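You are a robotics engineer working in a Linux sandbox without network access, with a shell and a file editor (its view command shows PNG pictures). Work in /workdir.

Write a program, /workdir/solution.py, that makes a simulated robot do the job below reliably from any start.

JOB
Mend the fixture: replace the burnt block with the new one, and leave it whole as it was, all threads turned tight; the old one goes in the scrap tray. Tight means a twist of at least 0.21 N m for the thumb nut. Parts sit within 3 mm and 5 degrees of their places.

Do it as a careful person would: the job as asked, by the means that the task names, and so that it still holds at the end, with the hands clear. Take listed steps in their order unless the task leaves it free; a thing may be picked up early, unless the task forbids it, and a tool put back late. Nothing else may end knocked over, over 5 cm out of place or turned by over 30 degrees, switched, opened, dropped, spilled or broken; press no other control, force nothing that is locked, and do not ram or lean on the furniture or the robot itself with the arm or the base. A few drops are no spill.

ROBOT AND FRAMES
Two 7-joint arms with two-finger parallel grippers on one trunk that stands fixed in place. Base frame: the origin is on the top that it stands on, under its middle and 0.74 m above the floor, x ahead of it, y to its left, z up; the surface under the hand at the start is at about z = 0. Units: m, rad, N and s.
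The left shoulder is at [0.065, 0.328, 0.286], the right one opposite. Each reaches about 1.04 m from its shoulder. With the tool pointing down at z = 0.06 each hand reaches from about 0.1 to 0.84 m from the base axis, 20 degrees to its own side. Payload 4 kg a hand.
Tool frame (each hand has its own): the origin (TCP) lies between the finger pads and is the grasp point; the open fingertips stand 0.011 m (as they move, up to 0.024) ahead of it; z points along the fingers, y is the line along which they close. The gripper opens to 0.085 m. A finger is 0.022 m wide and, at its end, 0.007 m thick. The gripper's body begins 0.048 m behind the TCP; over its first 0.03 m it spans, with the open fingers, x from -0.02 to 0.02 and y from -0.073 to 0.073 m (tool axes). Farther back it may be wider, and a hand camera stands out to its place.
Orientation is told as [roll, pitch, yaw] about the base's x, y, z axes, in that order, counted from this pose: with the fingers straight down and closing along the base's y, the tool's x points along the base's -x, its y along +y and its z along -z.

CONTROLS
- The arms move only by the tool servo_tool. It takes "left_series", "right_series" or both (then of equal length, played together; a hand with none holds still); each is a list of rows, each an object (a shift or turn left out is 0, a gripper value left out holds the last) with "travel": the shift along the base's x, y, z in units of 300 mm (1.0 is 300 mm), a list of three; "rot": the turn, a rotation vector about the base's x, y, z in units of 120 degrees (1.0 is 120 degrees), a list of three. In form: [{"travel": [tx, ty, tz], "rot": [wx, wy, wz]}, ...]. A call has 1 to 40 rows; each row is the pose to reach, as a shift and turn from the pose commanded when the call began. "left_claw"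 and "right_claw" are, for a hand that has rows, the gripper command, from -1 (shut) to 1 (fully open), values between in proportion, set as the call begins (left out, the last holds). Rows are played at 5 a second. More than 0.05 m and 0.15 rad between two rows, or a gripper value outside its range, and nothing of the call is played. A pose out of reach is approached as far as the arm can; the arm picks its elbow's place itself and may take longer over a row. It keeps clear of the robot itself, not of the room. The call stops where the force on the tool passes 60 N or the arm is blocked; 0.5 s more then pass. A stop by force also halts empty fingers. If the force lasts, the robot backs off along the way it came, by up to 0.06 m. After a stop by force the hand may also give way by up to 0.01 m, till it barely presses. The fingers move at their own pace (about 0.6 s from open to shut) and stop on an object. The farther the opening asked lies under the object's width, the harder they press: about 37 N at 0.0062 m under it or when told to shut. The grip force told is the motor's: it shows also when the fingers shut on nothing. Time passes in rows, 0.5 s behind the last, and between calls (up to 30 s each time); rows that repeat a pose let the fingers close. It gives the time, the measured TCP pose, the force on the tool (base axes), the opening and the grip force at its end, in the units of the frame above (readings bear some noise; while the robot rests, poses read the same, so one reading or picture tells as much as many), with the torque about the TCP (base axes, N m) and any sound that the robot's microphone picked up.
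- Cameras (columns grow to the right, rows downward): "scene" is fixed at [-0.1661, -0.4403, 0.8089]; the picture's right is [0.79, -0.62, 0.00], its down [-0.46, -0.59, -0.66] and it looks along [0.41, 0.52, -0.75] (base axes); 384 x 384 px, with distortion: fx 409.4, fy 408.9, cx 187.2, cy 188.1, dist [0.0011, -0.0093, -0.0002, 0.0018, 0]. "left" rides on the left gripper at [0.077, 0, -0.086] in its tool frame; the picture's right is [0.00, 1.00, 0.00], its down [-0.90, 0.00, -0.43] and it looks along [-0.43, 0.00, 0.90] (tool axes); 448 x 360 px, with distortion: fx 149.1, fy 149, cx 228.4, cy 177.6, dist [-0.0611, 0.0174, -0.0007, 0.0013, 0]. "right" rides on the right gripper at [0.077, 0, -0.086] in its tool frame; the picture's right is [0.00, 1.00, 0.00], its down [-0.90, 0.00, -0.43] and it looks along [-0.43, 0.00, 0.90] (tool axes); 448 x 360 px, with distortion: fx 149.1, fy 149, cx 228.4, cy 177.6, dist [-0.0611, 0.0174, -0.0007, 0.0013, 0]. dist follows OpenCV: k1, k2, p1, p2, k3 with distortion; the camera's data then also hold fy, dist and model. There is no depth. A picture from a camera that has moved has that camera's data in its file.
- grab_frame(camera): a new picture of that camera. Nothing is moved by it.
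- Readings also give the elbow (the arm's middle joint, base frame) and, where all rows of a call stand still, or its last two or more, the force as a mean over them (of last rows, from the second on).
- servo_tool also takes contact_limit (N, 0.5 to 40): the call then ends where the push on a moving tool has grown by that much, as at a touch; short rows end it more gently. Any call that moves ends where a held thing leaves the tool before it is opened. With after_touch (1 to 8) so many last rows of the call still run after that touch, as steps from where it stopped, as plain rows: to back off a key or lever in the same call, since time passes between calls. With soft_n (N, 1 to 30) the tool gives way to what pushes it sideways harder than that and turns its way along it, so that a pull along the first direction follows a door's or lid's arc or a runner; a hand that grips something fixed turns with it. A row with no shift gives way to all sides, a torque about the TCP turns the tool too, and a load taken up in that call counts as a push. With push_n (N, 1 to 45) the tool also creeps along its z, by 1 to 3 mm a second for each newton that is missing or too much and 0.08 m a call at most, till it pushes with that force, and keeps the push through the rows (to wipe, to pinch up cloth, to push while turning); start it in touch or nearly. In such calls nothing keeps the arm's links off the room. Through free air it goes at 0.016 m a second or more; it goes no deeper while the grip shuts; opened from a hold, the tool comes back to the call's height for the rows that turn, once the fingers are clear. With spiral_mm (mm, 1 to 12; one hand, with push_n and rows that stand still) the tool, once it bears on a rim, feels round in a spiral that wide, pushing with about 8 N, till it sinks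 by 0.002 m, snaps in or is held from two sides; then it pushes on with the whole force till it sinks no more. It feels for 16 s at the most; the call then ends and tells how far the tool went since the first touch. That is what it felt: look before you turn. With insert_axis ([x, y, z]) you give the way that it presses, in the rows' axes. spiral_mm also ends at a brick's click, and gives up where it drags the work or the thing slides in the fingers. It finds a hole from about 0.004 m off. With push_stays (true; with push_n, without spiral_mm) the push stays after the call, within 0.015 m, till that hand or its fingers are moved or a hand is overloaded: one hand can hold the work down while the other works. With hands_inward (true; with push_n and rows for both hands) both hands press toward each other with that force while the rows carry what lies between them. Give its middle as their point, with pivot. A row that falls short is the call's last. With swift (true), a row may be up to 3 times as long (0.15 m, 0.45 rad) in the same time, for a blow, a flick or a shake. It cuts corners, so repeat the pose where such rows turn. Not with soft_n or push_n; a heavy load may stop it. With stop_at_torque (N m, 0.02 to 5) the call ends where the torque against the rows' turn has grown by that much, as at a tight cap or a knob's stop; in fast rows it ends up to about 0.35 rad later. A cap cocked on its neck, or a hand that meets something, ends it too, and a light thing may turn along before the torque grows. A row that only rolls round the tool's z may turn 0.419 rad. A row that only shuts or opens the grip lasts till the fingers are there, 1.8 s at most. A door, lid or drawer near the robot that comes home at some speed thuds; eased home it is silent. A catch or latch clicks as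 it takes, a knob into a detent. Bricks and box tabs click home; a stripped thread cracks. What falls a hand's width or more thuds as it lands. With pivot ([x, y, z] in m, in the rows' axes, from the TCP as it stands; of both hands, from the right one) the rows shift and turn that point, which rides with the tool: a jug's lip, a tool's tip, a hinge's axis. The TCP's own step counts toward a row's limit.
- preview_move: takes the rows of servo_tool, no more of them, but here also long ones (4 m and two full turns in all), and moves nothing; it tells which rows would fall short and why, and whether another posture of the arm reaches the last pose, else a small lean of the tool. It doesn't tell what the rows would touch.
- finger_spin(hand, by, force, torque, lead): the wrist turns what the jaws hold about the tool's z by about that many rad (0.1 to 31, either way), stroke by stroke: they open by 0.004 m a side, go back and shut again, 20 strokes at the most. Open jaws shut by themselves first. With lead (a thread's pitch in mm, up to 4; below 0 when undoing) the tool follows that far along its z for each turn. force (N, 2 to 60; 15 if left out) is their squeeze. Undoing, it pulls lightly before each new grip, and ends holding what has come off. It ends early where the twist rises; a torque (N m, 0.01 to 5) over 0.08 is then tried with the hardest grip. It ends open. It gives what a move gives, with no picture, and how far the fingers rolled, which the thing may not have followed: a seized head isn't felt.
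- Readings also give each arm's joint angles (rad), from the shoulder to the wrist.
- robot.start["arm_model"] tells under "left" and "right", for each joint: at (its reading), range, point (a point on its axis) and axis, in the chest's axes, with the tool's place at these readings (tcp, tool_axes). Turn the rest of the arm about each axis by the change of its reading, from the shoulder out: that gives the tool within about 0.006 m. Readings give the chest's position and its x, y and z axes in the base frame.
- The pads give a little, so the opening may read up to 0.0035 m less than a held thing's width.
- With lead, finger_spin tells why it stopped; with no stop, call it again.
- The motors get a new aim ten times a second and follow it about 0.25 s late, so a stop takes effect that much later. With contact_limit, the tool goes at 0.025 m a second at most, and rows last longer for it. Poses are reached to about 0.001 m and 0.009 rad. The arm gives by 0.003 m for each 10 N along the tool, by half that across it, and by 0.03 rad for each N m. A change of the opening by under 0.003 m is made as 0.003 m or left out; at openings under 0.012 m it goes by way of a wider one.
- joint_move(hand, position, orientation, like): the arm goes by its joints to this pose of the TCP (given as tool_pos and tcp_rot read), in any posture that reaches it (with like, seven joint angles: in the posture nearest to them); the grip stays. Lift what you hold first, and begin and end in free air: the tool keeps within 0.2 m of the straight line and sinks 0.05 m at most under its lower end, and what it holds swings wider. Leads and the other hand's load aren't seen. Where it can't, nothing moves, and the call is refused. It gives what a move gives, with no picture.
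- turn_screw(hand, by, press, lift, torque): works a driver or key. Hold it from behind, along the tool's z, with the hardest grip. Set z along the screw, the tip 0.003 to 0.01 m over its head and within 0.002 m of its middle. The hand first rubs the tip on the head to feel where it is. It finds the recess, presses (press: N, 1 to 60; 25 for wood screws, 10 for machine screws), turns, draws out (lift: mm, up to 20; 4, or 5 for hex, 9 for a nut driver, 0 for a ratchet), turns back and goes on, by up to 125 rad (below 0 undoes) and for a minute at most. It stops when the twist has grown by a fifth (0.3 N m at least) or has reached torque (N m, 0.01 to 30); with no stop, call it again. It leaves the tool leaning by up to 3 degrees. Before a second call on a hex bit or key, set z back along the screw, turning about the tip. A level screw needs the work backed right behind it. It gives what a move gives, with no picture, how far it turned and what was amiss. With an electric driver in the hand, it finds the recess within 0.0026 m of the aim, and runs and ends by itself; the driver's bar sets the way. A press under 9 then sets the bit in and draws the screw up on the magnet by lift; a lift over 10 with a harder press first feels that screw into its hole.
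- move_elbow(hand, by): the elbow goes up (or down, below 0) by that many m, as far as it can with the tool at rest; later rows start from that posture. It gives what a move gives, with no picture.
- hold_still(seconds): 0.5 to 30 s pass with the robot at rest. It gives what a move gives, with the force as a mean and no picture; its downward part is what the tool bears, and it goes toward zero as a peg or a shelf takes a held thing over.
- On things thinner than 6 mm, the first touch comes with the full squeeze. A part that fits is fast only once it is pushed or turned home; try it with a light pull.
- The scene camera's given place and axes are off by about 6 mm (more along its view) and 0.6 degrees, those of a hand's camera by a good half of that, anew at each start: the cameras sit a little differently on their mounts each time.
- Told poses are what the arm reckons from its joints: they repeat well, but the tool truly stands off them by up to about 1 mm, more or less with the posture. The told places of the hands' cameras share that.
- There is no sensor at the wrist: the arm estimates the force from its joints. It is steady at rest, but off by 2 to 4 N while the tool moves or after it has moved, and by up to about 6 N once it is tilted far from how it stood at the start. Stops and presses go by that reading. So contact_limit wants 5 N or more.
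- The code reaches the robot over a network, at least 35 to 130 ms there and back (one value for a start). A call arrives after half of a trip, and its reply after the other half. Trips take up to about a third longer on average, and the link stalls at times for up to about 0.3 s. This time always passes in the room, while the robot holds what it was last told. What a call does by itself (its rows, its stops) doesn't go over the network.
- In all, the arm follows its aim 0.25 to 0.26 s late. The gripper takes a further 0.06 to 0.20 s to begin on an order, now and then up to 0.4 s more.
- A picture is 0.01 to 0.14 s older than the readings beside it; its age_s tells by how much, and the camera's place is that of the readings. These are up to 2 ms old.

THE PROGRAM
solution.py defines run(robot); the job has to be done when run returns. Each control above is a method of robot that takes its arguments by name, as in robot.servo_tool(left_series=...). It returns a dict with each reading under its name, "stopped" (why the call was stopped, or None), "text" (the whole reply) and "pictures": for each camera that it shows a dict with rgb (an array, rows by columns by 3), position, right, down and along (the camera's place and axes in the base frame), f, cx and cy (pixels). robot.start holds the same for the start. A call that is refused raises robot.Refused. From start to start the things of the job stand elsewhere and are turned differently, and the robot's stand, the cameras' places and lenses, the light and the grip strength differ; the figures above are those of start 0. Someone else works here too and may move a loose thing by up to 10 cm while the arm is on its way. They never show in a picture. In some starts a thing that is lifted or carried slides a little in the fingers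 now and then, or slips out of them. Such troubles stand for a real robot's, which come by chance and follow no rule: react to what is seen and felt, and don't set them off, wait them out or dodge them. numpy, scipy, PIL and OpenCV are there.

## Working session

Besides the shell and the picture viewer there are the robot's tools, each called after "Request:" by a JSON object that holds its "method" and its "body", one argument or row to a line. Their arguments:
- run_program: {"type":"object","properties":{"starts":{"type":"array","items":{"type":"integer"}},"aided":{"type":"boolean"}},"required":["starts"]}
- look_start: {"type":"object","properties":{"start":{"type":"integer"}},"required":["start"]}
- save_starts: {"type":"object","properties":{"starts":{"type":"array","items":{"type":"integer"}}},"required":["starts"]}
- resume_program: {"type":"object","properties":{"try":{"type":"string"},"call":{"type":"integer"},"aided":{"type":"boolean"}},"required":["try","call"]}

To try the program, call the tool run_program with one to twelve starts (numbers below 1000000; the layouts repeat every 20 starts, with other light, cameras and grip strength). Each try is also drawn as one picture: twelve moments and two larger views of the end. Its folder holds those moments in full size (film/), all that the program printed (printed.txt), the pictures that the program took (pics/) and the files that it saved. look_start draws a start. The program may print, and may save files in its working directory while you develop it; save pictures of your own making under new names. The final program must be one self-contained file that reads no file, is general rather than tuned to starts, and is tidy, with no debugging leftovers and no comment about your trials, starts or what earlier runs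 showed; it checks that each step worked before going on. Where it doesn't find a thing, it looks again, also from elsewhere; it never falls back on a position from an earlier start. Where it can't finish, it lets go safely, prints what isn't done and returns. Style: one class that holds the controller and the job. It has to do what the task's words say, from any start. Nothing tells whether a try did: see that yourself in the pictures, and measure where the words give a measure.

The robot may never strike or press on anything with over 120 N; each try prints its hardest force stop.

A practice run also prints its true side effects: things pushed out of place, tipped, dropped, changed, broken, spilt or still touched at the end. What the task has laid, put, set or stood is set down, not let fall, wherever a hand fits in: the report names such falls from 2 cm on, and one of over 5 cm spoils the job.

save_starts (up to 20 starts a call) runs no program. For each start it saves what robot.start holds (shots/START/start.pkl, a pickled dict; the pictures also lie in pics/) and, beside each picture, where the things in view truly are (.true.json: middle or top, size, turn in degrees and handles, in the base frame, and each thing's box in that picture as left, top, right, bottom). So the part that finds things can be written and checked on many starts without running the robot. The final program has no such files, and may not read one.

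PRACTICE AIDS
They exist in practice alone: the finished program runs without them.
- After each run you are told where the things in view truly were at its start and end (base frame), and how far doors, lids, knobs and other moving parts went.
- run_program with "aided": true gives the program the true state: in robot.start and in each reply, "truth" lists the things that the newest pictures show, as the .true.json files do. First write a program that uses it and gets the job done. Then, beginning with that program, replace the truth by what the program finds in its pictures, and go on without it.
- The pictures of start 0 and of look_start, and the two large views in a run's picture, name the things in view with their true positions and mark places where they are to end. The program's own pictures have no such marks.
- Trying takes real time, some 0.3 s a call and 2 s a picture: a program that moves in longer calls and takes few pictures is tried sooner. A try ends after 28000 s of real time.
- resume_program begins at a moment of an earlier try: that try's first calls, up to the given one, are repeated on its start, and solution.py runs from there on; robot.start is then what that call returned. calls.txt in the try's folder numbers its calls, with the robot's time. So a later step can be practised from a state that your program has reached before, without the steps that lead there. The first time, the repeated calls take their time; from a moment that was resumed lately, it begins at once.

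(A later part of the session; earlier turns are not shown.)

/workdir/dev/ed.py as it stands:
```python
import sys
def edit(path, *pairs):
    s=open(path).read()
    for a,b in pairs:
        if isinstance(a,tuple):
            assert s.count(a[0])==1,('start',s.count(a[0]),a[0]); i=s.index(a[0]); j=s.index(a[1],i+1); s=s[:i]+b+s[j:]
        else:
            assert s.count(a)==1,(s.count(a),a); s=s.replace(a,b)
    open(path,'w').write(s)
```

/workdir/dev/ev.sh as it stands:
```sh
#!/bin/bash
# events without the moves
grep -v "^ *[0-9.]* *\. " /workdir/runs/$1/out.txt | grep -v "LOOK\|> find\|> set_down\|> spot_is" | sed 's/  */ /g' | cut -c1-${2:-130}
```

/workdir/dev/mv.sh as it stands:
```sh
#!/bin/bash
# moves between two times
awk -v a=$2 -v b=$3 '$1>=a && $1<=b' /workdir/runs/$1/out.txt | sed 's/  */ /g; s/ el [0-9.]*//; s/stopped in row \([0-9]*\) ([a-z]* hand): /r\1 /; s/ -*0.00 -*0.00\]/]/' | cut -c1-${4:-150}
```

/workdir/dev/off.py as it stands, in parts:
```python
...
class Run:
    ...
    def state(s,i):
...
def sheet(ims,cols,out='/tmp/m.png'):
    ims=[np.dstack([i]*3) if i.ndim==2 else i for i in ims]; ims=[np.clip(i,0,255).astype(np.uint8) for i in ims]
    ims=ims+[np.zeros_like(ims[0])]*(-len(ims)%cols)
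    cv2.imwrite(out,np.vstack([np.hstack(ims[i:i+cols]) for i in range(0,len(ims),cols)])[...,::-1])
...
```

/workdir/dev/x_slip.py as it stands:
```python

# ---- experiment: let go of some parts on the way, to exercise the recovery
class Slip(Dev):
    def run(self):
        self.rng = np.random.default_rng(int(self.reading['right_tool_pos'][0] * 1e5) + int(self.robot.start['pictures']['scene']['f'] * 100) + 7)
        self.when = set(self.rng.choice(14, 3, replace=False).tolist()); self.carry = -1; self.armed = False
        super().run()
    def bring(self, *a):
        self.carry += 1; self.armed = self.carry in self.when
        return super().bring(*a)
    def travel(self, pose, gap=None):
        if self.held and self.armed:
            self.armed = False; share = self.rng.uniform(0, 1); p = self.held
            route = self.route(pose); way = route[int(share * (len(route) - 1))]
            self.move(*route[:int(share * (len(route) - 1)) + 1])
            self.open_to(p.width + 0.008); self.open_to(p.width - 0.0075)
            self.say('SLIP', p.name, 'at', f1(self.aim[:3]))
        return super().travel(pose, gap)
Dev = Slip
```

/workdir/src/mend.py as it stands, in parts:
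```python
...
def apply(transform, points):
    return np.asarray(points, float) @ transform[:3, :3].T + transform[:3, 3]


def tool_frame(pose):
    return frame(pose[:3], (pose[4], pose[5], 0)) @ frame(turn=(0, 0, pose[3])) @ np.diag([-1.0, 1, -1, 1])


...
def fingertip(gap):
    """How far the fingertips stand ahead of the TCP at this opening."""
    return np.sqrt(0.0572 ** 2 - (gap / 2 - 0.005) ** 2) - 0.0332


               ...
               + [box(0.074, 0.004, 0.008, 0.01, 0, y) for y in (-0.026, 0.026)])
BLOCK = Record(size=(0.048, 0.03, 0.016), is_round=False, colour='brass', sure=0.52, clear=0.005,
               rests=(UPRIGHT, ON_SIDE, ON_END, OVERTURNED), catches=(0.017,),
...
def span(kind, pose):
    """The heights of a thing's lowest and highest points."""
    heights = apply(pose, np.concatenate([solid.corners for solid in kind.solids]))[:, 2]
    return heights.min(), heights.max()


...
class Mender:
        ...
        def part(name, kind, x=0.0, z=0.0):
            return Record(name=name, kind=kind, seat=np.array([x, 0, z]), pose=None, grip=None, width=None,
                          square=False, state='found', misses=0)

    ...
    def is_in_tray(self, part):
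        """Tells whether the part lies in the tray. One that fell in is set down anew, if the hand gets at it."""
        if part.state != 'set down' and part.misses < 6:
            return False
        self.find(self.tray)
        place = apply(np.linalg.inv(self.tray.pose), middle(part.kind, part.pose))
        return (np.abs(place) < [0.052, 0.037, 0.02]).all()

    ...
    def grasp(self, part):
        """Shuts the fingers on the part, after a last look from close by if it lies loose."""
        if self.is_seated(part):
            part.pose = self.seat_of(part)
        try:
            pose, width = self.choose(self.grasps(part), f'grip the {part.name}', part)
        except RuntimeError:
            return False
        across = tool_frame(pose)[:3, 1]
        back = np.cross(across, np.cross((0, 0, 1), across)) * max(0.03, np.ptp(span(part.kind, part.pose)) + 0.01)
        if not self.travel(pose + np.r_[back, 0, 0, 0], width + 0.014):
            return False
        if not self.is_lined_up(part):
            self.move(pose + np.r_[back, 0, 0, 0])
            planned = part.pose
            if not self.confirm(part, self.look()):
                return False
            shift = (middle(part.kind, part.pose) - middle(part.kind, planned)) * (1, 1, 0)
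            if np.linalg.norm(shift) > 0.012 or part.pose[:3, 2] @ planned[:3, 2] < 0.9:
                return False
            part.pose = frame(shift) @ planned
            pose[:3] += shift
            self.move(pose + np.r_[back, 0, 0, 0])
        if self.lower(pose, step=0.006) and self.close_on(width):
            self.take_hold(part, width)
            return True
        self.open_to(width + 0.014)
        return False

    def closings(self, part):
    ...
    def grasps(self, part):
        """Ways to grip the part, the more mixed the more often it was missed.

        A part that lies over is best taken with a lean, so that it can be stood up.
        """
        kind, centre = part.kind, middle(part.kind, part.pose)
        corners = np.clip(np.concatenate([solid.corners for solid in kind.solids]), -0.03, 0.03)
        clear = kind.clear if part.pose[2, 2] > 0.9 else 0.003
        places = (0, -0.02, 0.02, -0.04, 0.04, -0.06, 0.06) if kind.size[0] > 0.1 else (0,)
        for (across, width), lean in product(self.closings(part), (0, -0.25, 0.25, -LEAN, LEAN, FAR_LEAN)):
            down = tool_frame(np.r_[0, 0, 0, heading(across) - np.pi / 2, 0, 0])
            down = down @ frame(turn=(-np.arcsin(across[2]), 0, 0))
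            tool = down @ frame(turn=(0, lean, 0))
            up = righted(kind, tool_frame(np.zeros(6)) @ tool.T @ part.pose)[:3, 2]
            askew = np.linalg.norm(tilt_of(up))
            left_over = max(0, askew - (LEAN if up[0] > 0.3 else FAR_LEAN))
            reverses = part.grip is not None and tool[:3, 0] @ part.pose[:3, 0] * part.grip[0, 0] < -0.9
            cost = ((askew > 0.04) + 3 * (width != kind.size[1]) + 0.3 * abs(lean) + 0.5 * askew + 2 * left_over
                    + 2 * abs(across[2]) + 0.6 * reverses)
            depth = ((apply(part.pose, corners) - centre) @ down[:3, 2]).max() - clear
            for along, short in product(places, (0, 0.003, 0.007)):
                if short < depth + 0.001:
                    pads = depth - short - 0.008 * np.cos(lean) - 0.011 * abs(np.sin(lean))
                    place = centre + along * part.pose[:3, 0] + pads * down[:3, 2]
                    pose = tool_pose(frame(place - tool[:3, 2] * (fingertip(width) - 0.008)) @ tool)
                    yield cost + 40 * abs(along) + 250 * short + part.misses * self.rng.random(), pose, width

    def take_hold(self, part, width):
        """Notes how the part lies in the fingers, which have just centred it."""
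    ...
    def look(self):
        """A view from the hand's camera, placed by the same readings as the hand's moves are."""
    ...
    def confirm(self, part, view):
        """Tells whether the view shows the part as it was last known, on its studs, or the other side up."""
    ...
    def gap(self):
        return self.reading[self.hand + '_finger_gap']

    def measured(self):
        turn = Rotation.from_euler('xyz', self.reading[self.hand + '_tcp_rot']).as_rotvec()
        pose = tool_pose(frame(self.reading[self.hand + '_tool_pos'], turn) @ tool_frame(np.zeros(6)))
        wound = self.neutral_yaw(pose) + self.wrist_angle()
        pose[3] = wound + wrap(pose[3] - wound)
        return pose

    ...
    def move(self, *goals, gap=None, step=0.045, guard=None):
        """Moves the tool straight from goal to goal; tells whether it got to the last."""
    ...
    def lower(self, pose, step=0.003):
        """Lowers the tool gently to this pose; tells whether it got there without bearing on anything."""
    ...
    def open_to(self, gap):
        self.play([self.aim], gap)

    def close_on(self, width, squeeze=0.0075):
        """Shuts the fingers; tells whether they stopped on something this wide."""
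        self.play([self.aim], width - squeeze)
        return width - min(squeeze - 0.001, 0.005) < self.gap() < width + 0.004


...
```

```bash
cd /workdir; dev/mv.sh 031_start50 530 690 165 | grep -v "LOOK\|> find" | sed 's/ q \[[^]]*\]//' | head -84
```

```text
 531.0 . 4 to [211.6 158.9 145.0] [-1.64] err [-0.3 -0.0 -0.7] [4 -2 -4] F [-0 1 -2] gap [29.9] 
 532.0 . 1 to [211.6 158.9 145.0] [-1.64] err [-0.1 -0.0 -0.8] [4 -2 -4] F [-0 1 -1] gap [38.9] ['heard: thud']
 533.0 . 1 to [211.6 158.9 145.0] [-1.64] err [-0.2 -0.0 -0.8] [4 -2 -4] F [-0 1 -1] gap [22.8] STOP None 
 533.0 SLIP burnt block at [211.6 158.9 145.0]
 535.4 . 9 to [232.1 -53.1 145.0] [-1.87] err [-0.2 -0.3 -0.2] [2 4 -3] F [-0 2 -1] gap [22.8] 
 535.4 fit scrap tray 0.80 at [231.6 -52.0 0.3] moved [-0.5 1.1 0.1] E [-0.4 2.0 0.3] yaw 0.1 tilt 0/0
 538.2 . 9 to [211.6 159.0 145.0] [-1.61] err [-0.4 0.2 -0.2] [1 0 2] F [-1 -0 -0] gap [22.8] 
 538.2 fit burnt block 0.00 at [211.6 160.3 28.0] moved [-0.0 1.4 -0.0] E [-30.4 97.3 28.5] yaw 8.8 tilt 0/143
 538.2 > search burnt block
 538.2 > examine burnt block
 540.2 . 5 to [225.0 57.5 145.0] [-1.72] err [0.4 -0.6 -0.3] [4 0 2] F [-1 1 -3] gap [22.8] 
 542.5 . 5 to [225.0 57.5 145.0] [-0.12] err [-0.1 -0.2 -0.1] [3 -0 -4] F [-2 1 -0] gap [22.8] 
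 546.2 . 9 to [225.0 57.5 145.0] [-3.32] err [-0.1 0.5 0.4] [-0 2 1] F [-0 0 -0] gap [22.8] 
 546.2 DETECT burnt block 0.70 place [225.0 57.5 20.0] at [240.0 62.9 14.3] up [-0.20 -0.02 -0.98] E [-2.0 -0.1 -0.7] yaw 0.7 tilt 12/143
 546.2 > pick burnt block
 546.2 > grasp burnt block
 558.2 . 29 to [237.3 66.1 145.0] [-0.17 -0.10 -0.24] err [-0.1 0.2 0.3] [-1 1 -4] F [0 -1 0] gap [61.6] 
 559.4 . 3 to [237.3 66.1 62.7] [-0.17 -0.10 -0.24] err [0.6 0.1 -0.2] [-3 0 -3] F [0 0 1] gap [61.6] 
 559.4 fit burnt block 0.60 at [243.8 62.5 22.1] moved [2.2 -0.5 -0.0] E [0.2 -0.5 -0.7] yaw -1.9 tilt 12/143
 560.6 . 2 to [239.6 65.7 62.7] [-0.17 -0.10 -0.24] err [0.4 0.1 0.2] [-2 2 -2] F [-1 0 -0] gap [61.6] 
 563.0 . 8 to [239.2 63.5 22.6] [-0.17 -0.10 -0.24] err [-0.1 -0.7 -0.1] [-4 -0 -3] F [-2 0 2] gap [61.6] 
 564.6 . 1 to [239.2 63.5 22.6] [-0.17 -0.10 -0.24] err [0.0 0.9 2.4] [-2 6 1] F [-2 2 5] gap [48.3] 
 564.6 NOT SQUARE burnt block width 0.048 up in tool [0.43 -0.00 0.90] at [-4.0 0.0 4.0]
 570.3 . 14 to [239.2 63.5 145.0] [-0.17 -0.10 -0.24] err [0.1 -0.3 0.4] [-2 1 2] F [-0 -2 -1] gap [48.3] 
 570.3 > lay_aside burnt block
 578.5 . 37 to [433.4 -253.5 145.0] [-3.92 -0.72 -0.72] err [0.2 -0.0 -0.2] [3 2 -1] F [-0 4 0] gap [48.3] 
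 578.5 > spot_is_free burnt block
 578.5 > set_down burnt block
 580.1 . 3 to [433.4 -253.5 72.1] [-3.92 -0.72 -0.72] err [-0.1 0.2 -0.5] [-3 -4 4] F [0 -1 1] gap [48.3] 
 582.5 . 8 to [433.4 -253.5 32.1] [-3.92 -0.72 -0.72] err [0.2 -0.5 0.3] [-3 -4 4] F [1 2 2] gap [48.3] 
 584.3 . 6 to [433.4 -253.5 19.1] [-3.92 -0.72 -0.72] err [0.2 -0.0 1.5] [-5 -6 1] F [-0 1 8] gap [48.3] 
 585.6 . 1 to [433.4 -253.5 20.1] [-3.92 -0.72 -0.72] err [0.3 -0.1 -0.5] [-5 -6 1] F [0 2 2] gap [62.1] 
 587.8 . 6 to [412.3 -232.4 38.4] [-3.92 -0.72 -0.72] err [0.2 0.0 -0.3] [-5 -6 1] F [1 -2 3] gap [62.1] 
 590.1 . 5 to [412.3 -232.4 145.0] [-3.92 -0.72 -0.72] err [-0.2 -0.2 0.4] [-2 0 1] F [-1 -1 0] gap [62.1] 
 592.5 . 9 to [412.3 -232.4 145.0] [-3.92] err [0.2 0.2 0.5] [-1 -3 -3] F [-1 -2 -1] gap [62.1] 
 595.2 . 9 to [440.0 -260.0 145.0] [-3.23] err [-0.2 -0.0 0.1] [1 -2 0] F [-2 -2 0] gap [62.1] 
 595.2 fit burnt block 0.43 at [432.7 -252.7 15.0] moved [-1.6 1.6 0.0] E [-3.7 3.6 3.0] yaw 0.6 tilt 90/143
 595.2 > search burnt block
 595.2 > examine burnt block
 598.9 . 13 to [442.5 -260.0 145.0] [-1.63] err [-0.2 -0.4 0.3] [1 -0 -2] F [-1 1 -0] gap [62.1] 
 602.7 . 9 to [442.5 -260.0 145.0] [-4.83] err [-0.3 -0.2 -0.1] [-2 0 -0] F [-0 1 -0] gap [62.1] 
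 602.7 DETECT burnt block 0.82 place [442.5 -260.0 20.0] at [440.1 -259.9 14.8] up [0.42 -0.41 -0.81] E [-1.9 2.1 2.4] yaw 0.5 tilt 36/143
 612.6 . 9 to [231.6 -52.0 145.0] [-3.98] err [-0.9 -0.2 0.3] [2 0 -0] F [0 -1 -1] gap [62.1] 
 612.6 fit scrap tray 0.88 at [231.6 -53.6 0.4] moved [0.0 -1.6 0.1] E [-0.4 0.4 0.4] yaw -0.1 tilt 0/0
 612.6 > pick burnt block
 612.6 > grasp burnt block
 615.3 . 9 to [439.5 -260.4 145.0] [-3.94 0.01 -0.01] err [-0.1 -0.8 0.2] [-5 -2 -1] F [-3 1 -1] gap [62.1] 
 616.5 . 3 to [439.5 -260.4 64.4] [-3.94 0.01 -0.01] err [-0.3 -0.8 0.3] [-5 -3 0] F [0 0 1] gap [62.1] 
 616.5 fit burnt block 0.74 at [436.6 -256.5 21.3] moved [-0.1 0.1 -0.0] E [-2.0 2.2 2.3] yaw 0.3 tilt 36/143
 617.7 . 2 to [439.4 -260.3 64.4] [-3.94 0.01 -0.01] err [-0.1 -0.7 0.5] [-5 -2 -1] F [0 0 1] gap [62.1] 
 620.2 . 9 to [439.9 -259.8 22.2] [-3.94 0.01 -0.01] err [-0.4 -0.5 -0.2] [2 -3 3] F [-0 0 1] gap [62.1] 
 621.9 . 1 to [439.9 -259.8 22.2] [-3.94 0.01 -0.01] err [0.3 -0.3 0.3] [2 -3 3] F [-1 -0 2] gap [48.1] 
 621.9 NOT SQUARE burnt block width 0.048 up in tool [0.59 0.00 0.81] at [-5.1 -0.0 1.2]
 627.6 . 14 to [439.9 -259.8 145.0] [-3.94 0.01 -0.01] err [-0.2 -0.7 0.2] [2 -3 0] F [1 -2 -1] gap [48.1] 
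 627.6 > lay_aside burnt block
 630.2 . 9 to [435.5 -255.5 145.0] [-3.92 -0.72 -0.72] err [0.1 0.1 -0.2] [0 -1 3] F [1 -0 0] gap [48.1] 
 630.2 > spot_is_free burnt block
 630.2 > set_down burnt block
 631.5 . 3 to [435.5 -255.5 69.9] [-3.92 -0.72 -0.72] err [-0.1 -0.3 -0.1] [-1 -1 5] F [-1 2 1] gap [48.1] 
 634.0 . 8 to [435.5 -255.5 29.9] [-3.92 -0.72 -0.72] err [0.2 -0.5 -0.1] [0 -3 3] F [0 2 2] gap [48.1] 
 635.7 . 6 to [435.5 -255.5 16.9] [-3.92 -0.72 -0.72] err [-0.5 -0.3 3.8] [-1 -3 -1] F [0 1 5] gap [48.1] STOP r6 the force on the 
 636.8 . 2 to [435.0 -255.8 18.3] [-3.93 -0.72 -0.72] err [-0.1 0.0 2.3] [-2 -4 -1] F [0 1 10] gap [48.1] 
 638.1 . 1 to [435.0 -255.8 20.1] [-3.93 -0.72 -0.72] err [0.0 0.1 -0.6] [-2 -4 -1] F [1 1 3] gap [62.8] 
 640.3 . 6 to [413.8 -234.7 38.3] [-3.93 -0.72 -0.72] err [-0.4 -0.1 -0.2] [-2 -4 -1] F [0 0 0] gap [62.8] 
 642.6 . 5 to [413.8 -234.7 145.0] [-3.93 -0.72 -0.72] err [-0.0 -0.4 0.4] [-0 3 3] F [-2 0 2] gap [62.8] 
 645.0 . 9 to [413.8 -234.7 145.0] [-3.93] err [0.5 -0.1 0.1] [3 0 -0] F [-2 -1 0] gap [62.8] 
 647.6 . 9 to [440.0 -260.0 145.0] [-3.22] err [-0.2 -0.2 -0.3] [-0 -5 2] F [-2 0 1] gap [62.8] 
 647.6 fit burnt block 0.74 at [434.3 -255.4 15.0] moved [0.0 -1.0 -0.0] E [-4.0 3.0 -0.0] yaw -0.2 tilt 90/90
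 650.6 . 9 to [231.6 -53.6 145.0] [-3.16] err [-0.7 -0.1 -0.3] [-3 -2 -2] F [1 -2 -1] gap [62.8] 
 650.6 fit scrap tray 0.88 at [231.9 -53.7 0.5] moved [0.3 -0.1 0.1] E [-0.0 0.3 0.5] yaw -0.1 tilt 0/0
 650.6 > pick burnt block
 650.6 > grasp burnt block
 653.3 . 9 to [440.0 -261.0 145.0] [-2.36] err [0.0 -0.3 -0.1] [-3 -0 -0] F [-1 1 1] gap [29.7] 
 654.5 . 3 to [440.0 -261.0 66.9] [-2.36] err [-0.2 -0.1 -0.3] [-3 -1 -1] F [-2 -0 -1] gap [29.7] 
 654.5 fit burnt block 0.73 at [434.7 -255.0 15.0] moved [0.4 0.3 -0.0] E [-3.7 3.3 -0.0] yaw -0.5 tilt 90/90
 655.6 . 2 to [440.3 -260.7 66.9] [-2.36] err [-0.4 -0.4 -0.0] [-3 -0 -3] F [-2 -0 -1] gap [29.7] 
 657.9 . 8 to [440.3 -260.7 26.9] [-2.36] err [0.6 -0.7 11.4] [-3 -1 -1] F [-1 0 0] gap [29.7] STOP r7 the force on the tool changed
 658.9 . 2 to [440.9 -261.4 35.9] [-2.36] err [-0.8 1.1 0.6] [0 0 0] F [0 -2 1] gap [29.7] 
 660.1 . 3 to [440.3 -260.7 26.9] [-2.36] err [-0.8 0.8 0.3] [4 -0 -0] F [-0 1 1] gap [29.9] 
 661.1 . 1 to [440.3 -260.7 26.9] [-2.36] err [-0.9 0.7 0.5] [4 -0 -0] F [-0 0 1] gap [29.9] 
 662.5 . 1 to [440.3 -260.7 26.9] [-2.36] err [-1.0 0.8 0.2] [4 -0 -0] F [-0 0 1] gap [32.0] 
 662.5 < grasp FALSE
 662.5 < pick FALSE
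 664.1 . 5 to [440.3 -260.7 145.0] [-2.36] err [-0.8 0.2 1.0] [4 -0 -0] F [0 1 -2] gap [32.0] 
```

```bash
cd /workdir/dev; cat > /tmp/v.py <<'E'
import sys; sys.path.insert(0,'/workdir/dev')
from off import *
ims=[]
for name,t in (('031_start58',622),('031_start58',689),('031_start55',517),('031_start55',531),('031_start50',546),('031_start50',602),('031_start50',672),('031_start50',686)):
    r=Run(name)
    i=min(range(len(r.L)),key=lambda i:abs(r.L[i]['time']-t))
    m,v,l=r.state(i)
    ims.append(v.image[20:330,60:400])
sheet(ims,4)
E
python /tmp/v.py
```

```text
(no output)
```

View /tmp/m.png

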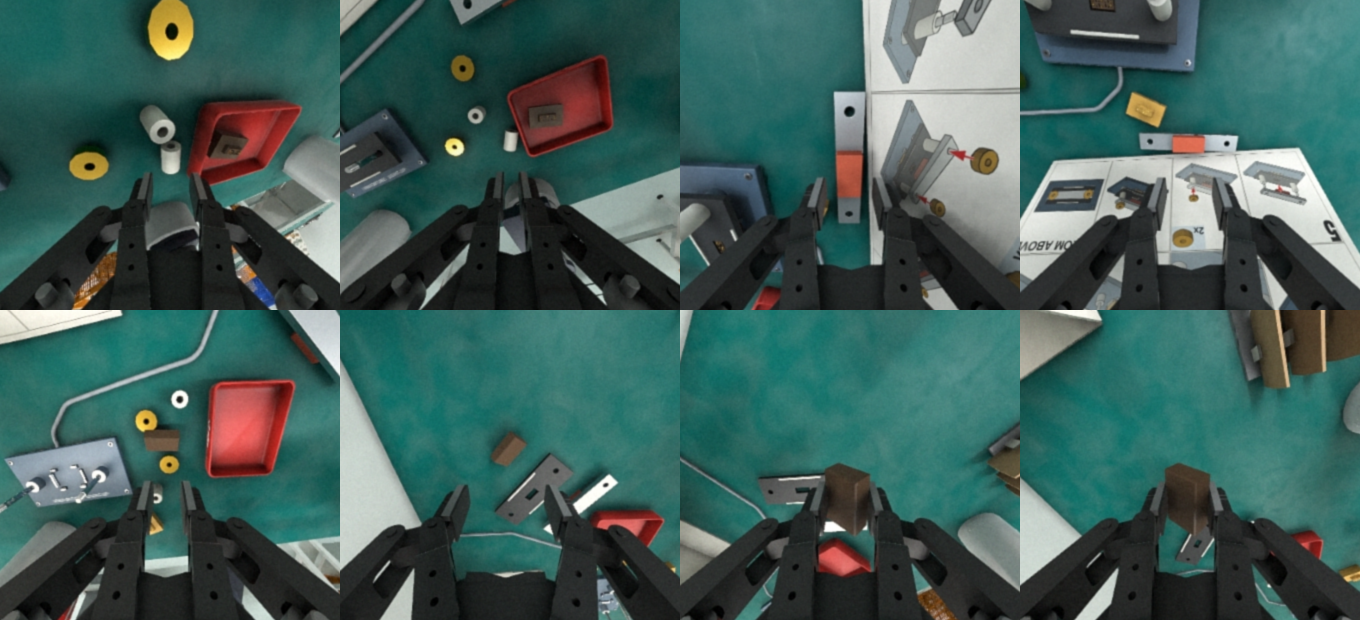

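```bash
cd /workdir/dev; cat > /tmp/v.py <<'E'
import sys; sys.path.insert(0,'/workdir/dev')
from off import *
for name,what in (('031_start46','thumb nut'),('031_start43','scrap tray')):
  r=Run(name); last=None
  for l in r.L:
    t=sorted((tuple(t['centre']),t['tilt']) for t in l['truth'] if t['name']==what and 'centre' in t)
    if t and t!=last and l['time']>(330 if what=='thumb nut' else 0) and len(t)==(2 if what=='thumb nut' else 1): print(l['time'],t); last=t
E
python /tmp/v.py; cd ..; dev/mv.sh 031_start52 793 812 170 | sed 's/ q \[[^]]*\]//' | grep -v LOOK;  dev/mv.sh 031_start52 925 945 220 | grep -v LOOK
```

```text
330.8 [((0.2, -0.04, 0.008), 0), ((0.271, -0.02, 0.008), 0)]
402.4 [((0.175, -0.008, 0.014), 90), ((0.271, -0.02, 0.008), 0)]
600.8 [((0.191, -0.027, 0.014), 90), ((0.271, -0.02, 0.008), 0)]
1151.0 [((0.229, -0.107, 0.008), 180), ((0.271, -0.02, 0.008), 0)]
1192.2 [((0.2, -0.04, 0.136), 90), ((0.271, -0.02, 0.008), 0)]
1208.5 [((0.199, -0.04, 0.014), 90), ((0.271, -0.02, 0.008), 0)]
7.9 [((0.154, -0.057, 0.014), 0)]
824.4 [((0.132, -0.044, 0.014), 0)]
 793.3 . 13 to [185.1 -144.9 145.0] [-3.75] err [-0.0 0.4 -0.3] [2 -3 2] F [1 -1 2] gap [17.9] 
 793.3 DETECT bridge bar 0.75 place [270.0 -60.0 20.0] at [230.7 25.2 15.1] up [-0.22 -0.03 -0.97] E [0.0 0.0 -1.8] yaw -0.6 tilt 13/167
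 793.3 > pick bridge bar
 793.3 > grasp bridge bar
 803.7 . 21 to [243.0 21.4 145.0] [-1.60 0.25 0.22] err [0.0 -0.1 0.5] [1 -1 -7] F [1 -1 0] gap [39.9] 
 804.9 . 3 to [243.0 21.4 69.3] [-1.60 0.25 0.22] err [-1.6 -0.0 5.7] [1 -6 3] F [1 1 1] gap [39.9] STOP r3 the force on the tool pass
 804.9 fit bridge bar 0.85 at [232.3 25.6 25.9] moved [-0.8 0.0 0.1] E [-0.8 0.1 -1.7] yaw -0.6 tilt 13/167
 806.0 . 2 to [242.2 21.4 69.3] [-1.60 0.25 0.22] err [-1.0 0.9 2.5] [2 -4 -14] F [-2 0 8] gap [39.9] 
 807.1 . 8 to [233.5 21.4 31.2] [-1.60 0.25 0.22] err [5.2 1.1 37.0] [1 -2 -20] F [0 -1 1] gap [39.9] STOP r3 the force on the tool ch
 808.1 . 2 to [238.7 22.5 65.8] [-1.60 0.25 0.20] err [-0.2 0.4 0.1] [2 -2 1] F [-1 -1 3] gap [39.9] 
 809.2 . 7 to [233.5 21.4 31.2] [-1.60 0.25 0.22] err [4.3 1.9 33.3] [2 0 -18] F [-1 0 4] gap [39.9] STOP r2 the force on the tool cha
 810.1 . 2 to [237.8 23.3 62.1] [-1.60 0.25 0.20] err [0.3 -0.3 1.6] [-1 -4 -2] F [-3 0 7] gap [39.5] 
 810.9 . 1 to [237.8 23.3 62.1] [-1.60 0.25 0.20] err [0.3 -0.3 1.6] [-1 -4 -2] F [-3 0 7] gap [39.5] 
 810.9 < grasp FALSE
 810.9 < pick FALSE
 926.8 . 13 to [399.9 -417.3 145.0] [-1.57 -0.55 -0.00] err [-0.1 0.2 0.3] [3 -1 -3] F [-0 -0 -1] gap [25.8] q [-2.3 -0.6 -2.1 2.1 0.0 0.6 1.6] 
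 926.8 > lay_aside bridge bar
 926.8 preview right hand would fall short: row 6 (row 6: the arm would meet the robot's body; short by 0.026 m and 0.314 rad; another posture of the arm reaches the
 926.8 preview right hand would fall short: row 6 (row 6: the arm would meet the robot's body; short by 0.023 m and 0.314 rad; another posture of the arm reaches the
 933.4 . 29 to [430.1 -391.7 145.0] [-4.72 -1.02 0.01] err [-0.4 0.0 0.2] [-0 -3 5] F [-1 -0 -0] gap [25.8] q [-1.9 -1.7 -1.3 1.9 -0.8 1.2 -0.9] 
 933.4 > spot_is_free bridge bar
 933.4 > set_down bridge bar
 934.5 . 2 to [430.1 -391.7 134.4] [-4.72 -1.02 0.01] err [0.1 -0.2 -0.2] [-1 3 1] F [-1 -0 1] gap [25.8] q [-1.9 -1.7 -1.3 1.9 -0.8 1.2 -0.9] 
 936.9 . 8 to [430.1 -391.7 94.4] [-4.72 -1.02 0.01] err [-0.9 -0.1 0.1] [-2 4 1] F [-1 0 1] gap [25.8] q [-1.9 -1.8 -1.4 1.9 -0.9 1.2 -1.0] ['the right forearm leant on something, up to 18 N']
 938.6 . 6 to [430.1 -391.7 81.4] [-4.72 -1.02 0.01] err [-0.4 0.4 2.8] [-5 1 2] F [-2 0 6] gap [25.8] q [-1.9 -1.8 -1.4 1.9 -0.9 1.2 -1.0] ['the right forearm leant on something, up to 22 N']
 939.9 . 1 to [430.1 -391.7 83.7] [-4.72 -1.02 0.01] err [-0.3 0.6 0.0] [-4 1 -1] F [-2 0 2] gap [41.4] q [-1.9 -1.8 -1.4 1.9 -0.9 1.2 -1.0] ['the right forearm leant on something, up to 9 N']
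 941.0 . 6 to [430.3 -361.9 102.0] [-4.72 -1.02 0.01] err [-0.6 -16.0 -10.4] [-3 -3 -2] F [-3 0 1] gap [41.4] q [-1.9 -1.8 -1.4 1.9 -0.9 1.2 -1.0] STOP r3 the held thing left the tool; the commanded pose is now the measu
 942.0 . 3 to [429.7 -377.9 145.0] [-4.72 -1.02 0.00] err [0.0 0.0 0.2] [3 2 -3] F [-2 -1 -1] gap [40.3] q [-1.9 -1.7 -1.3 1.9 -0.8 1.2 -1.0] STOP r3 the held thing left the tool; the commanded pose is now the measured o
 944.4 . 9 to [429.7 -377.9 145.2] [-4.72] err [0.1 -0.1 0.2] [3 -0 -4] F [0 -0 0] gap [40.3] q [-2.4 -1.0 -1.5 2.0 -1.0 1.4 -0.4] 
 944.4 > find bridge bar
```

```bash
cd /workdir; dev/mv.sh 031_start43 785 826 170 | sed 's/ q \[[^]]*\]//' | grep -v "LOOK\|> find" | tail -32
```

```text
 789.4 . 5 to [261.1 19.5 145.0] [-3.66 0.12 0.22] err [0.0 0.8 0.2] [-1 -0 4] F [0 -1 1] gap [29.2] 
 790.7 . 3 to [261.1 19.5 76.2] [-3.66 0.12 0.22] err [-0.5 -0.1 0.4] [-1 -1 3] F [1 -0 -0] gap [29.2] 
 790.7 fit thumb nut 0.71 at [263.5 26.7 15.1] moved [2.1 -1.3 -0.0] E [0.8 -2.7 1.1] yaw 0.0 tilt 90/90
 790.7 fit thumb nut 0.53 at [254.4 9.2 15.1] moved [2.7 -1.9 -0.0] E [1.1 -3.4 1.1] yaw -0.0 tilt 90/90
 791.9 . 2 to [263.3 18.2 76.2] [-3.66 0.12 0.22] err [-0.8 0.3 0.3] [-1 -1 3] F [2 -1 0] gap [29.2] 
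 794.3 . 8 to [263.3 18.2 35.9] [-3.66 0.12 0.22] err [-0.1 0.7 0.2] [-1 -1 3] F [-0 -0 -0] gap [29.2] 
 795.5 . 1 to [263.3 18.2 35.9] [-3.66 0.12 0.22] err [-0.1 0.7 0.4] [-1 -1 3] F [-0 -0 0] gap [15.1] 
 795.5 NOT SQUARE thumb nut width 0.015 up in tool [-0.00 1.00 0.00] at [1.8 -7.5 21.4]
 800.7 . 12 to [263.3 18.2 145.0] [-3.66 0.12 0.22] err [-0.2 0.7 0.2] [-1 -1 3] F [0 0 -1] gap [15.1] 
 800.7 > lay_aside thumb nut
 806.1 . 21 to [295.8 -138.4 145.0] [-2.35 -0.72 -0.72] err [-0.0 0.4 0.3] [-2 -6 1] F [2 0 2] gap [15.1] 
 806.1 > spot_is_free thumb nut
 806.1 > set_down thumb nut
 807.5 . 3 to [295.8 -138.4 82.9] [-2.35 -0.72 -0.72] err [0.2 -0.3 -0.4] [-2 -6 1] F [2 -1 2] gap [15.1] 
 809.9 . 8 to [295.8 -138.4 42.9] [-2.35 -0.72 -0.72] err [-0.7 0.3 0.0] [-2 -6 1] F [2 1 0] gap [15.1] 
 811.7 . 6 to [295.8 -138.4 29.9] [-2.35 -0.72 -0.72] err [-0.7 0.7 -0.2] [-2 -6 1] F [3 -0 2] gap [15.1] 
 812.7 . 2 to [295.8 -138.4 26.9] [-2.35 -0.72 -0.72] err [-0.7 0.3 0.0] [-2 -6 1] F [4 -0 1] gap [15.1] 
 813.9 . 3 to [295.8 -138.4 20.9] [-2.35 -0.72 -0.72] err [-0.9 0.8 5.1] [-1 -2 0] F [4 -1 1] gap [15.1] STOP r3 the force on the tool ch
 815.0 . 2 to [294.9 -137.6 23.6] [-2.36 -0.72 -0.72] err [-0.1 -0.2 2.3] [-2 -4 -1] F [3 -1 6] gap [15.1] 
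 816.2 . 1 to [294.9 -137.6 25.4] [-2.36 -0.72 -0.72] err [1.2 -1.5 2.6] [-5 -7 -3] F [4 -2 8] gap [28.1] 
 818.5 . 6 to [273.8 -116.5 43.7] [-2.36 -0.72 -0.72] err [-0.3 -0.4 -0.6] [-2 -4 -1] F [4 0 1] gap [28.8] 
 820.1 . 5 to [273.8 -116.5 145.0] [-2.36 -0.72 -0.72] err [0.1 -0.3 -0.3] [-2 -3 0] F [3 1 0] gap [28.8] 
 822.6 . 9 to [273.8 -116.5 145.0] [-2.36] err [-0.1 -0.4 0.0] [0 -3 -3] F [3 0 0] gap [28.8] 
 824.4 . 5 to [310.0 -150.0 145.0] [-2.52] err [0.2 -0.7 -0.4] [3 -3 0] F [0 0 0] gap [28.8] 
 824.4 fit thumb nut 0.89 at [301.9 -144.7 0.0] moved [-8.1 5.3 0.0] E [-0.1 -0.7 -0.5] yaw -0.0 tilt 0/0
 824.4 fit thumb nut 0.54 at [300.4 -145.5 15.0] moved [-9.6 4.5 0.0] E [-1.6 -1.5 -0.5] yaw -0.0 tilt 0/0
 824.4 > pick thumb nut
 824.4 > grasp thumb nut
```

```bash
cd /workdir/dev; cat > /tmp/v.py <<'E'
import sys; sys.path.insert(0,'/workdir/dev')
from off import *
r=Run('031_start43')
for l in r.L:
    t=[(tuple(t['centre']),t['yaw']) for t in l['truth'] if t['name']=='scrap tray' and 'centre' in t]
    if 700<l['time']<860: print(l['time'],t,l['aim'][:4])
E
python /tmp/v.py; cd ..; dev/ev.sh 031_start43 | awk '$1>700 && $1<790' | grep -v "^ *[0-9.]* fit" | head -30
```

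```text
708.4 [((0.154, -0.057, 0.014), -25.0)] [ 0.2   0.19  0.14 -2.05]
719.4 [((0.154, -0.057, 0.014), -25.0)] [ 0.21  0.19  0.14 -2.05]
723.1 [((0.154, -0.057, 0.014), -25.0)] [ 0.31 -0.19  0.14 -2.06]
727.1 [((0.154, -0.057, 0.014), -25.0)] [ 0.31 -0.19  0.06 -3.14]
741.6 [((0.154, -0.057, 0.014), -25.0)] [ 0.21  0.13  0.13 -1.57]
751.5 [((0.154, -0.057, 0.014), -25.0)] [ 0.21  0.13  0.14 -1.57]
753.5 [((0.154, -0.057, 0.014), -25.0)] [ 0.28 -0.01  0.14 -1.87]
756.3 [((0.154, -0.057, 0.014), -25.0)] [ 0.28 -0.01  0.06 -1.87]
771.8 [((0.154, -0.057, 0.014), -25.0)] [ 0.21  0.07  0.14 -2.14]
774.8 [((0.154, -0.057, 0.014), -25.0)] [ 0.28 -0.01  0.14 -2.39]
776.9 [((0.154, -0.057, 0.014), -25.0)] [ 0.26  0.02  0.14 -2.3 ]
779.1 [((0.154, -0.057, 0.014), -25.0)] [ 0.26  0.02  0.14 -0.7 ]
782.4 [((0.154, -0.057, 0.014), -25.0)] [ 0.26  0.02  0.14 -3.9 ]
790.7 [((0.154, -0.057, 0.014), -25.0)] [ 0.26  0.02  0.08 -3.66]
806.1 [((0.154, -0.057, 0.014), -25.0)] [ 0.3  -0.14  0.14 -2.35]
824.4 [((0.132, -0.044, 0.014), -20.0)] [ 0.31 -0.15  0.14 -2.52]
827.5 [((0.132, -0.044, 0.014), -20.0)] [ 0.3  -0.14  0.06 -2.49]
841.8 [((0.132, -0.044, 0.014), -20.0)] [ 0.21  0.07  0.14 -1.92]
850.6 [((0.132, -0.044, 0.014), -20.0)] [ 0.21  0.07  0.14 -1.92]
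 704.9 > mount sleeve
 708.4 > sits_true sleeve
 710.9 > sink sleeve
 712.5 > sink sleeve
 714.3 > bed 
 719.4 > put_on bridge bar
 723.1 > pick bridge bar
 723.1 > grasp bridge bar
 737.3 > mount bridge bar
 741.6 > sits_true bridge bar
 744.2 > sink bridge bar
 745.8 > sink bridge bar
 747.8 > bed 
 751.5 > put_on thumb nut
 753.5 > pick thumb nut
 753.5 > grasp thumb nut
 766.7 > mount thumb nut
 769.2 SLIP thumb nut at [280.7 -9.9 145.0]
 771.8 > sits_true thumb nut
 771.8 < sits_true FALSE
 774.8 > search thumb nut
 774.8 > examine thumb nut
 782.4 DETECT thumb nut 0.68 place [257.5 20.0 20.0] at [257.7 21.5 15.1] up [-0.50 -0.87 -0.00] E [-1.5 -1.4 1.1] yaw 0.0 tilt 90
 782.4 > pick thumb nut
 782.4 > grasp thumb nut
```

```bash
cd /workdir; cp src/mend.py dev/mend_031.py; cat > /tmp/e.py <<'E'
import sys; sys.path.insert(0,'/workdir/dev')
from ed import edit
edit('/workdir/src/mend.py',
("BLOCK = Record(size=(0.048, 0.03, 0.016),", "BLOCK = Record(size=(0.048, 0.03, 0.025),"),
("< [0.052, 0.037, 0.02]).all()", "< [0.052, 0.037, 0.025]).all()"),
("""            self.move(pose + np.r_[back, 0, 0, 0])
            planned = part.pose
            if not self.confirm(part, self.look()):
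                return False
""", """            planned = part.pose
            if not self.lower(pose + np.r_[back, 0, 0, 0], step=0.01):
                return False
            if not self.confirm(part, self.look()) and not part.misses:
                return False
"""),
("""        if self.lower(pose, step=0.006) and self.close_on(width):
            self.take_hold(part, width)
            return True
        self.open_to(width + 0.014)
        return False
""", """        if self.straddle(part, pose) and self.close_on(width):
            self.take_hold(part, width)
            return True
        self.open_to(max(width, self.gap()) + 0.014)
        return False

    def straddle(self, part, pose):
        \"\"\"Lowers the open fingers round the part. After a miss, a little way down its sides will do.\"\"\"
        if self.lower(pose, step=0.006):
            return True
        pose = np.r_[self.measured()[:3] + (0, 0, 0.002), pose[3:]]
        tips = apply(tool_frame(pose), (0, 0, fingertip(self.gap())))
        return part.misses > 0 and tips[2] < span(part.kind, part.pose)[1] - 0.003 and self.move(pose)
"""),
("if short < depth + 0.001:", "if short < depth + (-0.002 if kind.is_round else 0.001):"),
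)
E
python /tmp/e.py; grep -n "size\[2\]\|middle(" src/mend.py | wc -l; cd dev; python t_det.py all 2>&1 | tail -12; cat build.sh
```

```text
18
OK  66 sleeve z45 t 90 0.74 e1.1 t90 y0      rank 0/11  2s
OK  67 sleeve z51 t  0 0.95 e0.8 t0 y0       rank 0/12  3s
OK  68 plate  z33 t  9 0.74 e0.8 t9 y-0      rank 0/4  3s
OK  69 block  z13 t  0 0.62 e0.8 t0 y-0      rank 0/1  5s
63 of 70 ranks [0, 0, 0, 0, 0, 0, 0, 0, 0, 0, 0, 0, 0, 0, 0, 0, 0, 0, 0, 0, 0, 0, 0, 0, 0, 0, 0, 0, 0, 0, 0, 0, 0, 0, 0, 0, 0, 0, 0, 0, 0, 0, 0, 0, 0, 0, 1, 0, 0, 0, 0, 0, 1, 0, 0, 0, 0, 0, 0, 0, 0, 0, 0, 0, 0, 0, 0, 0, 0, 0]
bridge bar [0.27, 0.49, 0.65, 0.69, 0.7, 0.72, 0.74, 0.76, 0.8, 0.86]
burnt block [0.6, 0.6, 0.63, 0.68, 0.71]
nest plate [0.22, 0.72, 0.73, 0.74, 0.75, 0.75, 0.79, 0.83, 0.87]
new block [0.58, 0.59, 0.62, 0.68, 0.71, 0.76]
sleeve [0.65, 0.73, 0.74, 0.74, 0.74, 0.76, 0.78, 0.82, 0.83, 0.84, 0.84, 0.88, 0.89, 0.9, 0.94, 0.94, 0.94, 0.95, 0.97]
thumb nut [0.59, 0.6, 0.61, 0.63, 0.63, 0.67, 0.68, 0.69, 0.75, 0.75, 0.75, 0.77, 0.77, 0.77, 0.77, 0.78, 0.79, 0.79, 0.79, 0.8, 0.85]
neg []
#!/bin/bash
cd /workdir; cat src/mend.py dev/hooks.py $@ > solution.py; python -c "import solution" && wc -l src/mend.py
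```

```bash
cd /workdir/dev; python t_det.py all 2>&1 | grep -v "^OK" | head -9; cd ..; dev/build.sh dev/x_slip.py
```

```text
BAD 10 sleeve z 9 t 90 0.83 e3.2 t77 y0      rank 0/9  3s
BAD 12 bar    z13 t 90 0.49 e91.7 t104 y-14  rank 0/4  6s
BAD 22 bar    z11 t180 0.27 e77.0 t90 y-81   rank 0/3  6s
BAD 35 block  z25 t 44 0.58 e3.4 t17 y-1     rank 0/1  5s
BAD 55 plate  z65 t 55 0.22 e26.9 t175 y19   rank 0/3  3s
BAD 57 block  z15 t 90 0.68 e5.8 t106 y0     rank 0/1  5s
BAD 61 bar    z26 t147 0.65 e1.6 t165 y-0    rank 0/4  5s
63 of 70 ranks [0, 0, 0, 0, 0, 0, 0, 0, 0, 0, 0, 0, 0, 0, 0, 0, 0, 0, 0, 0, 0, 0, 0, 0, 0, 0, 0, 0, 0, 0, 0, 0, 0, 0, 0, 0, 0, 0, 0, 0, 0, 0, 0, 0, 0, 0, 1, 0, 0, 0, 0, 0, 1, 0, 0, 0, 0, 0, 0, 0, 0, 0, 0, 0, 0, 0, 0, 0, 0, 0]
bridge bar [0.27, 0.49, 0.65, 0.69, 0.7, 0.72, 0.74, 0.76, 0.8, 0.86]
1381 src/mend.py
```

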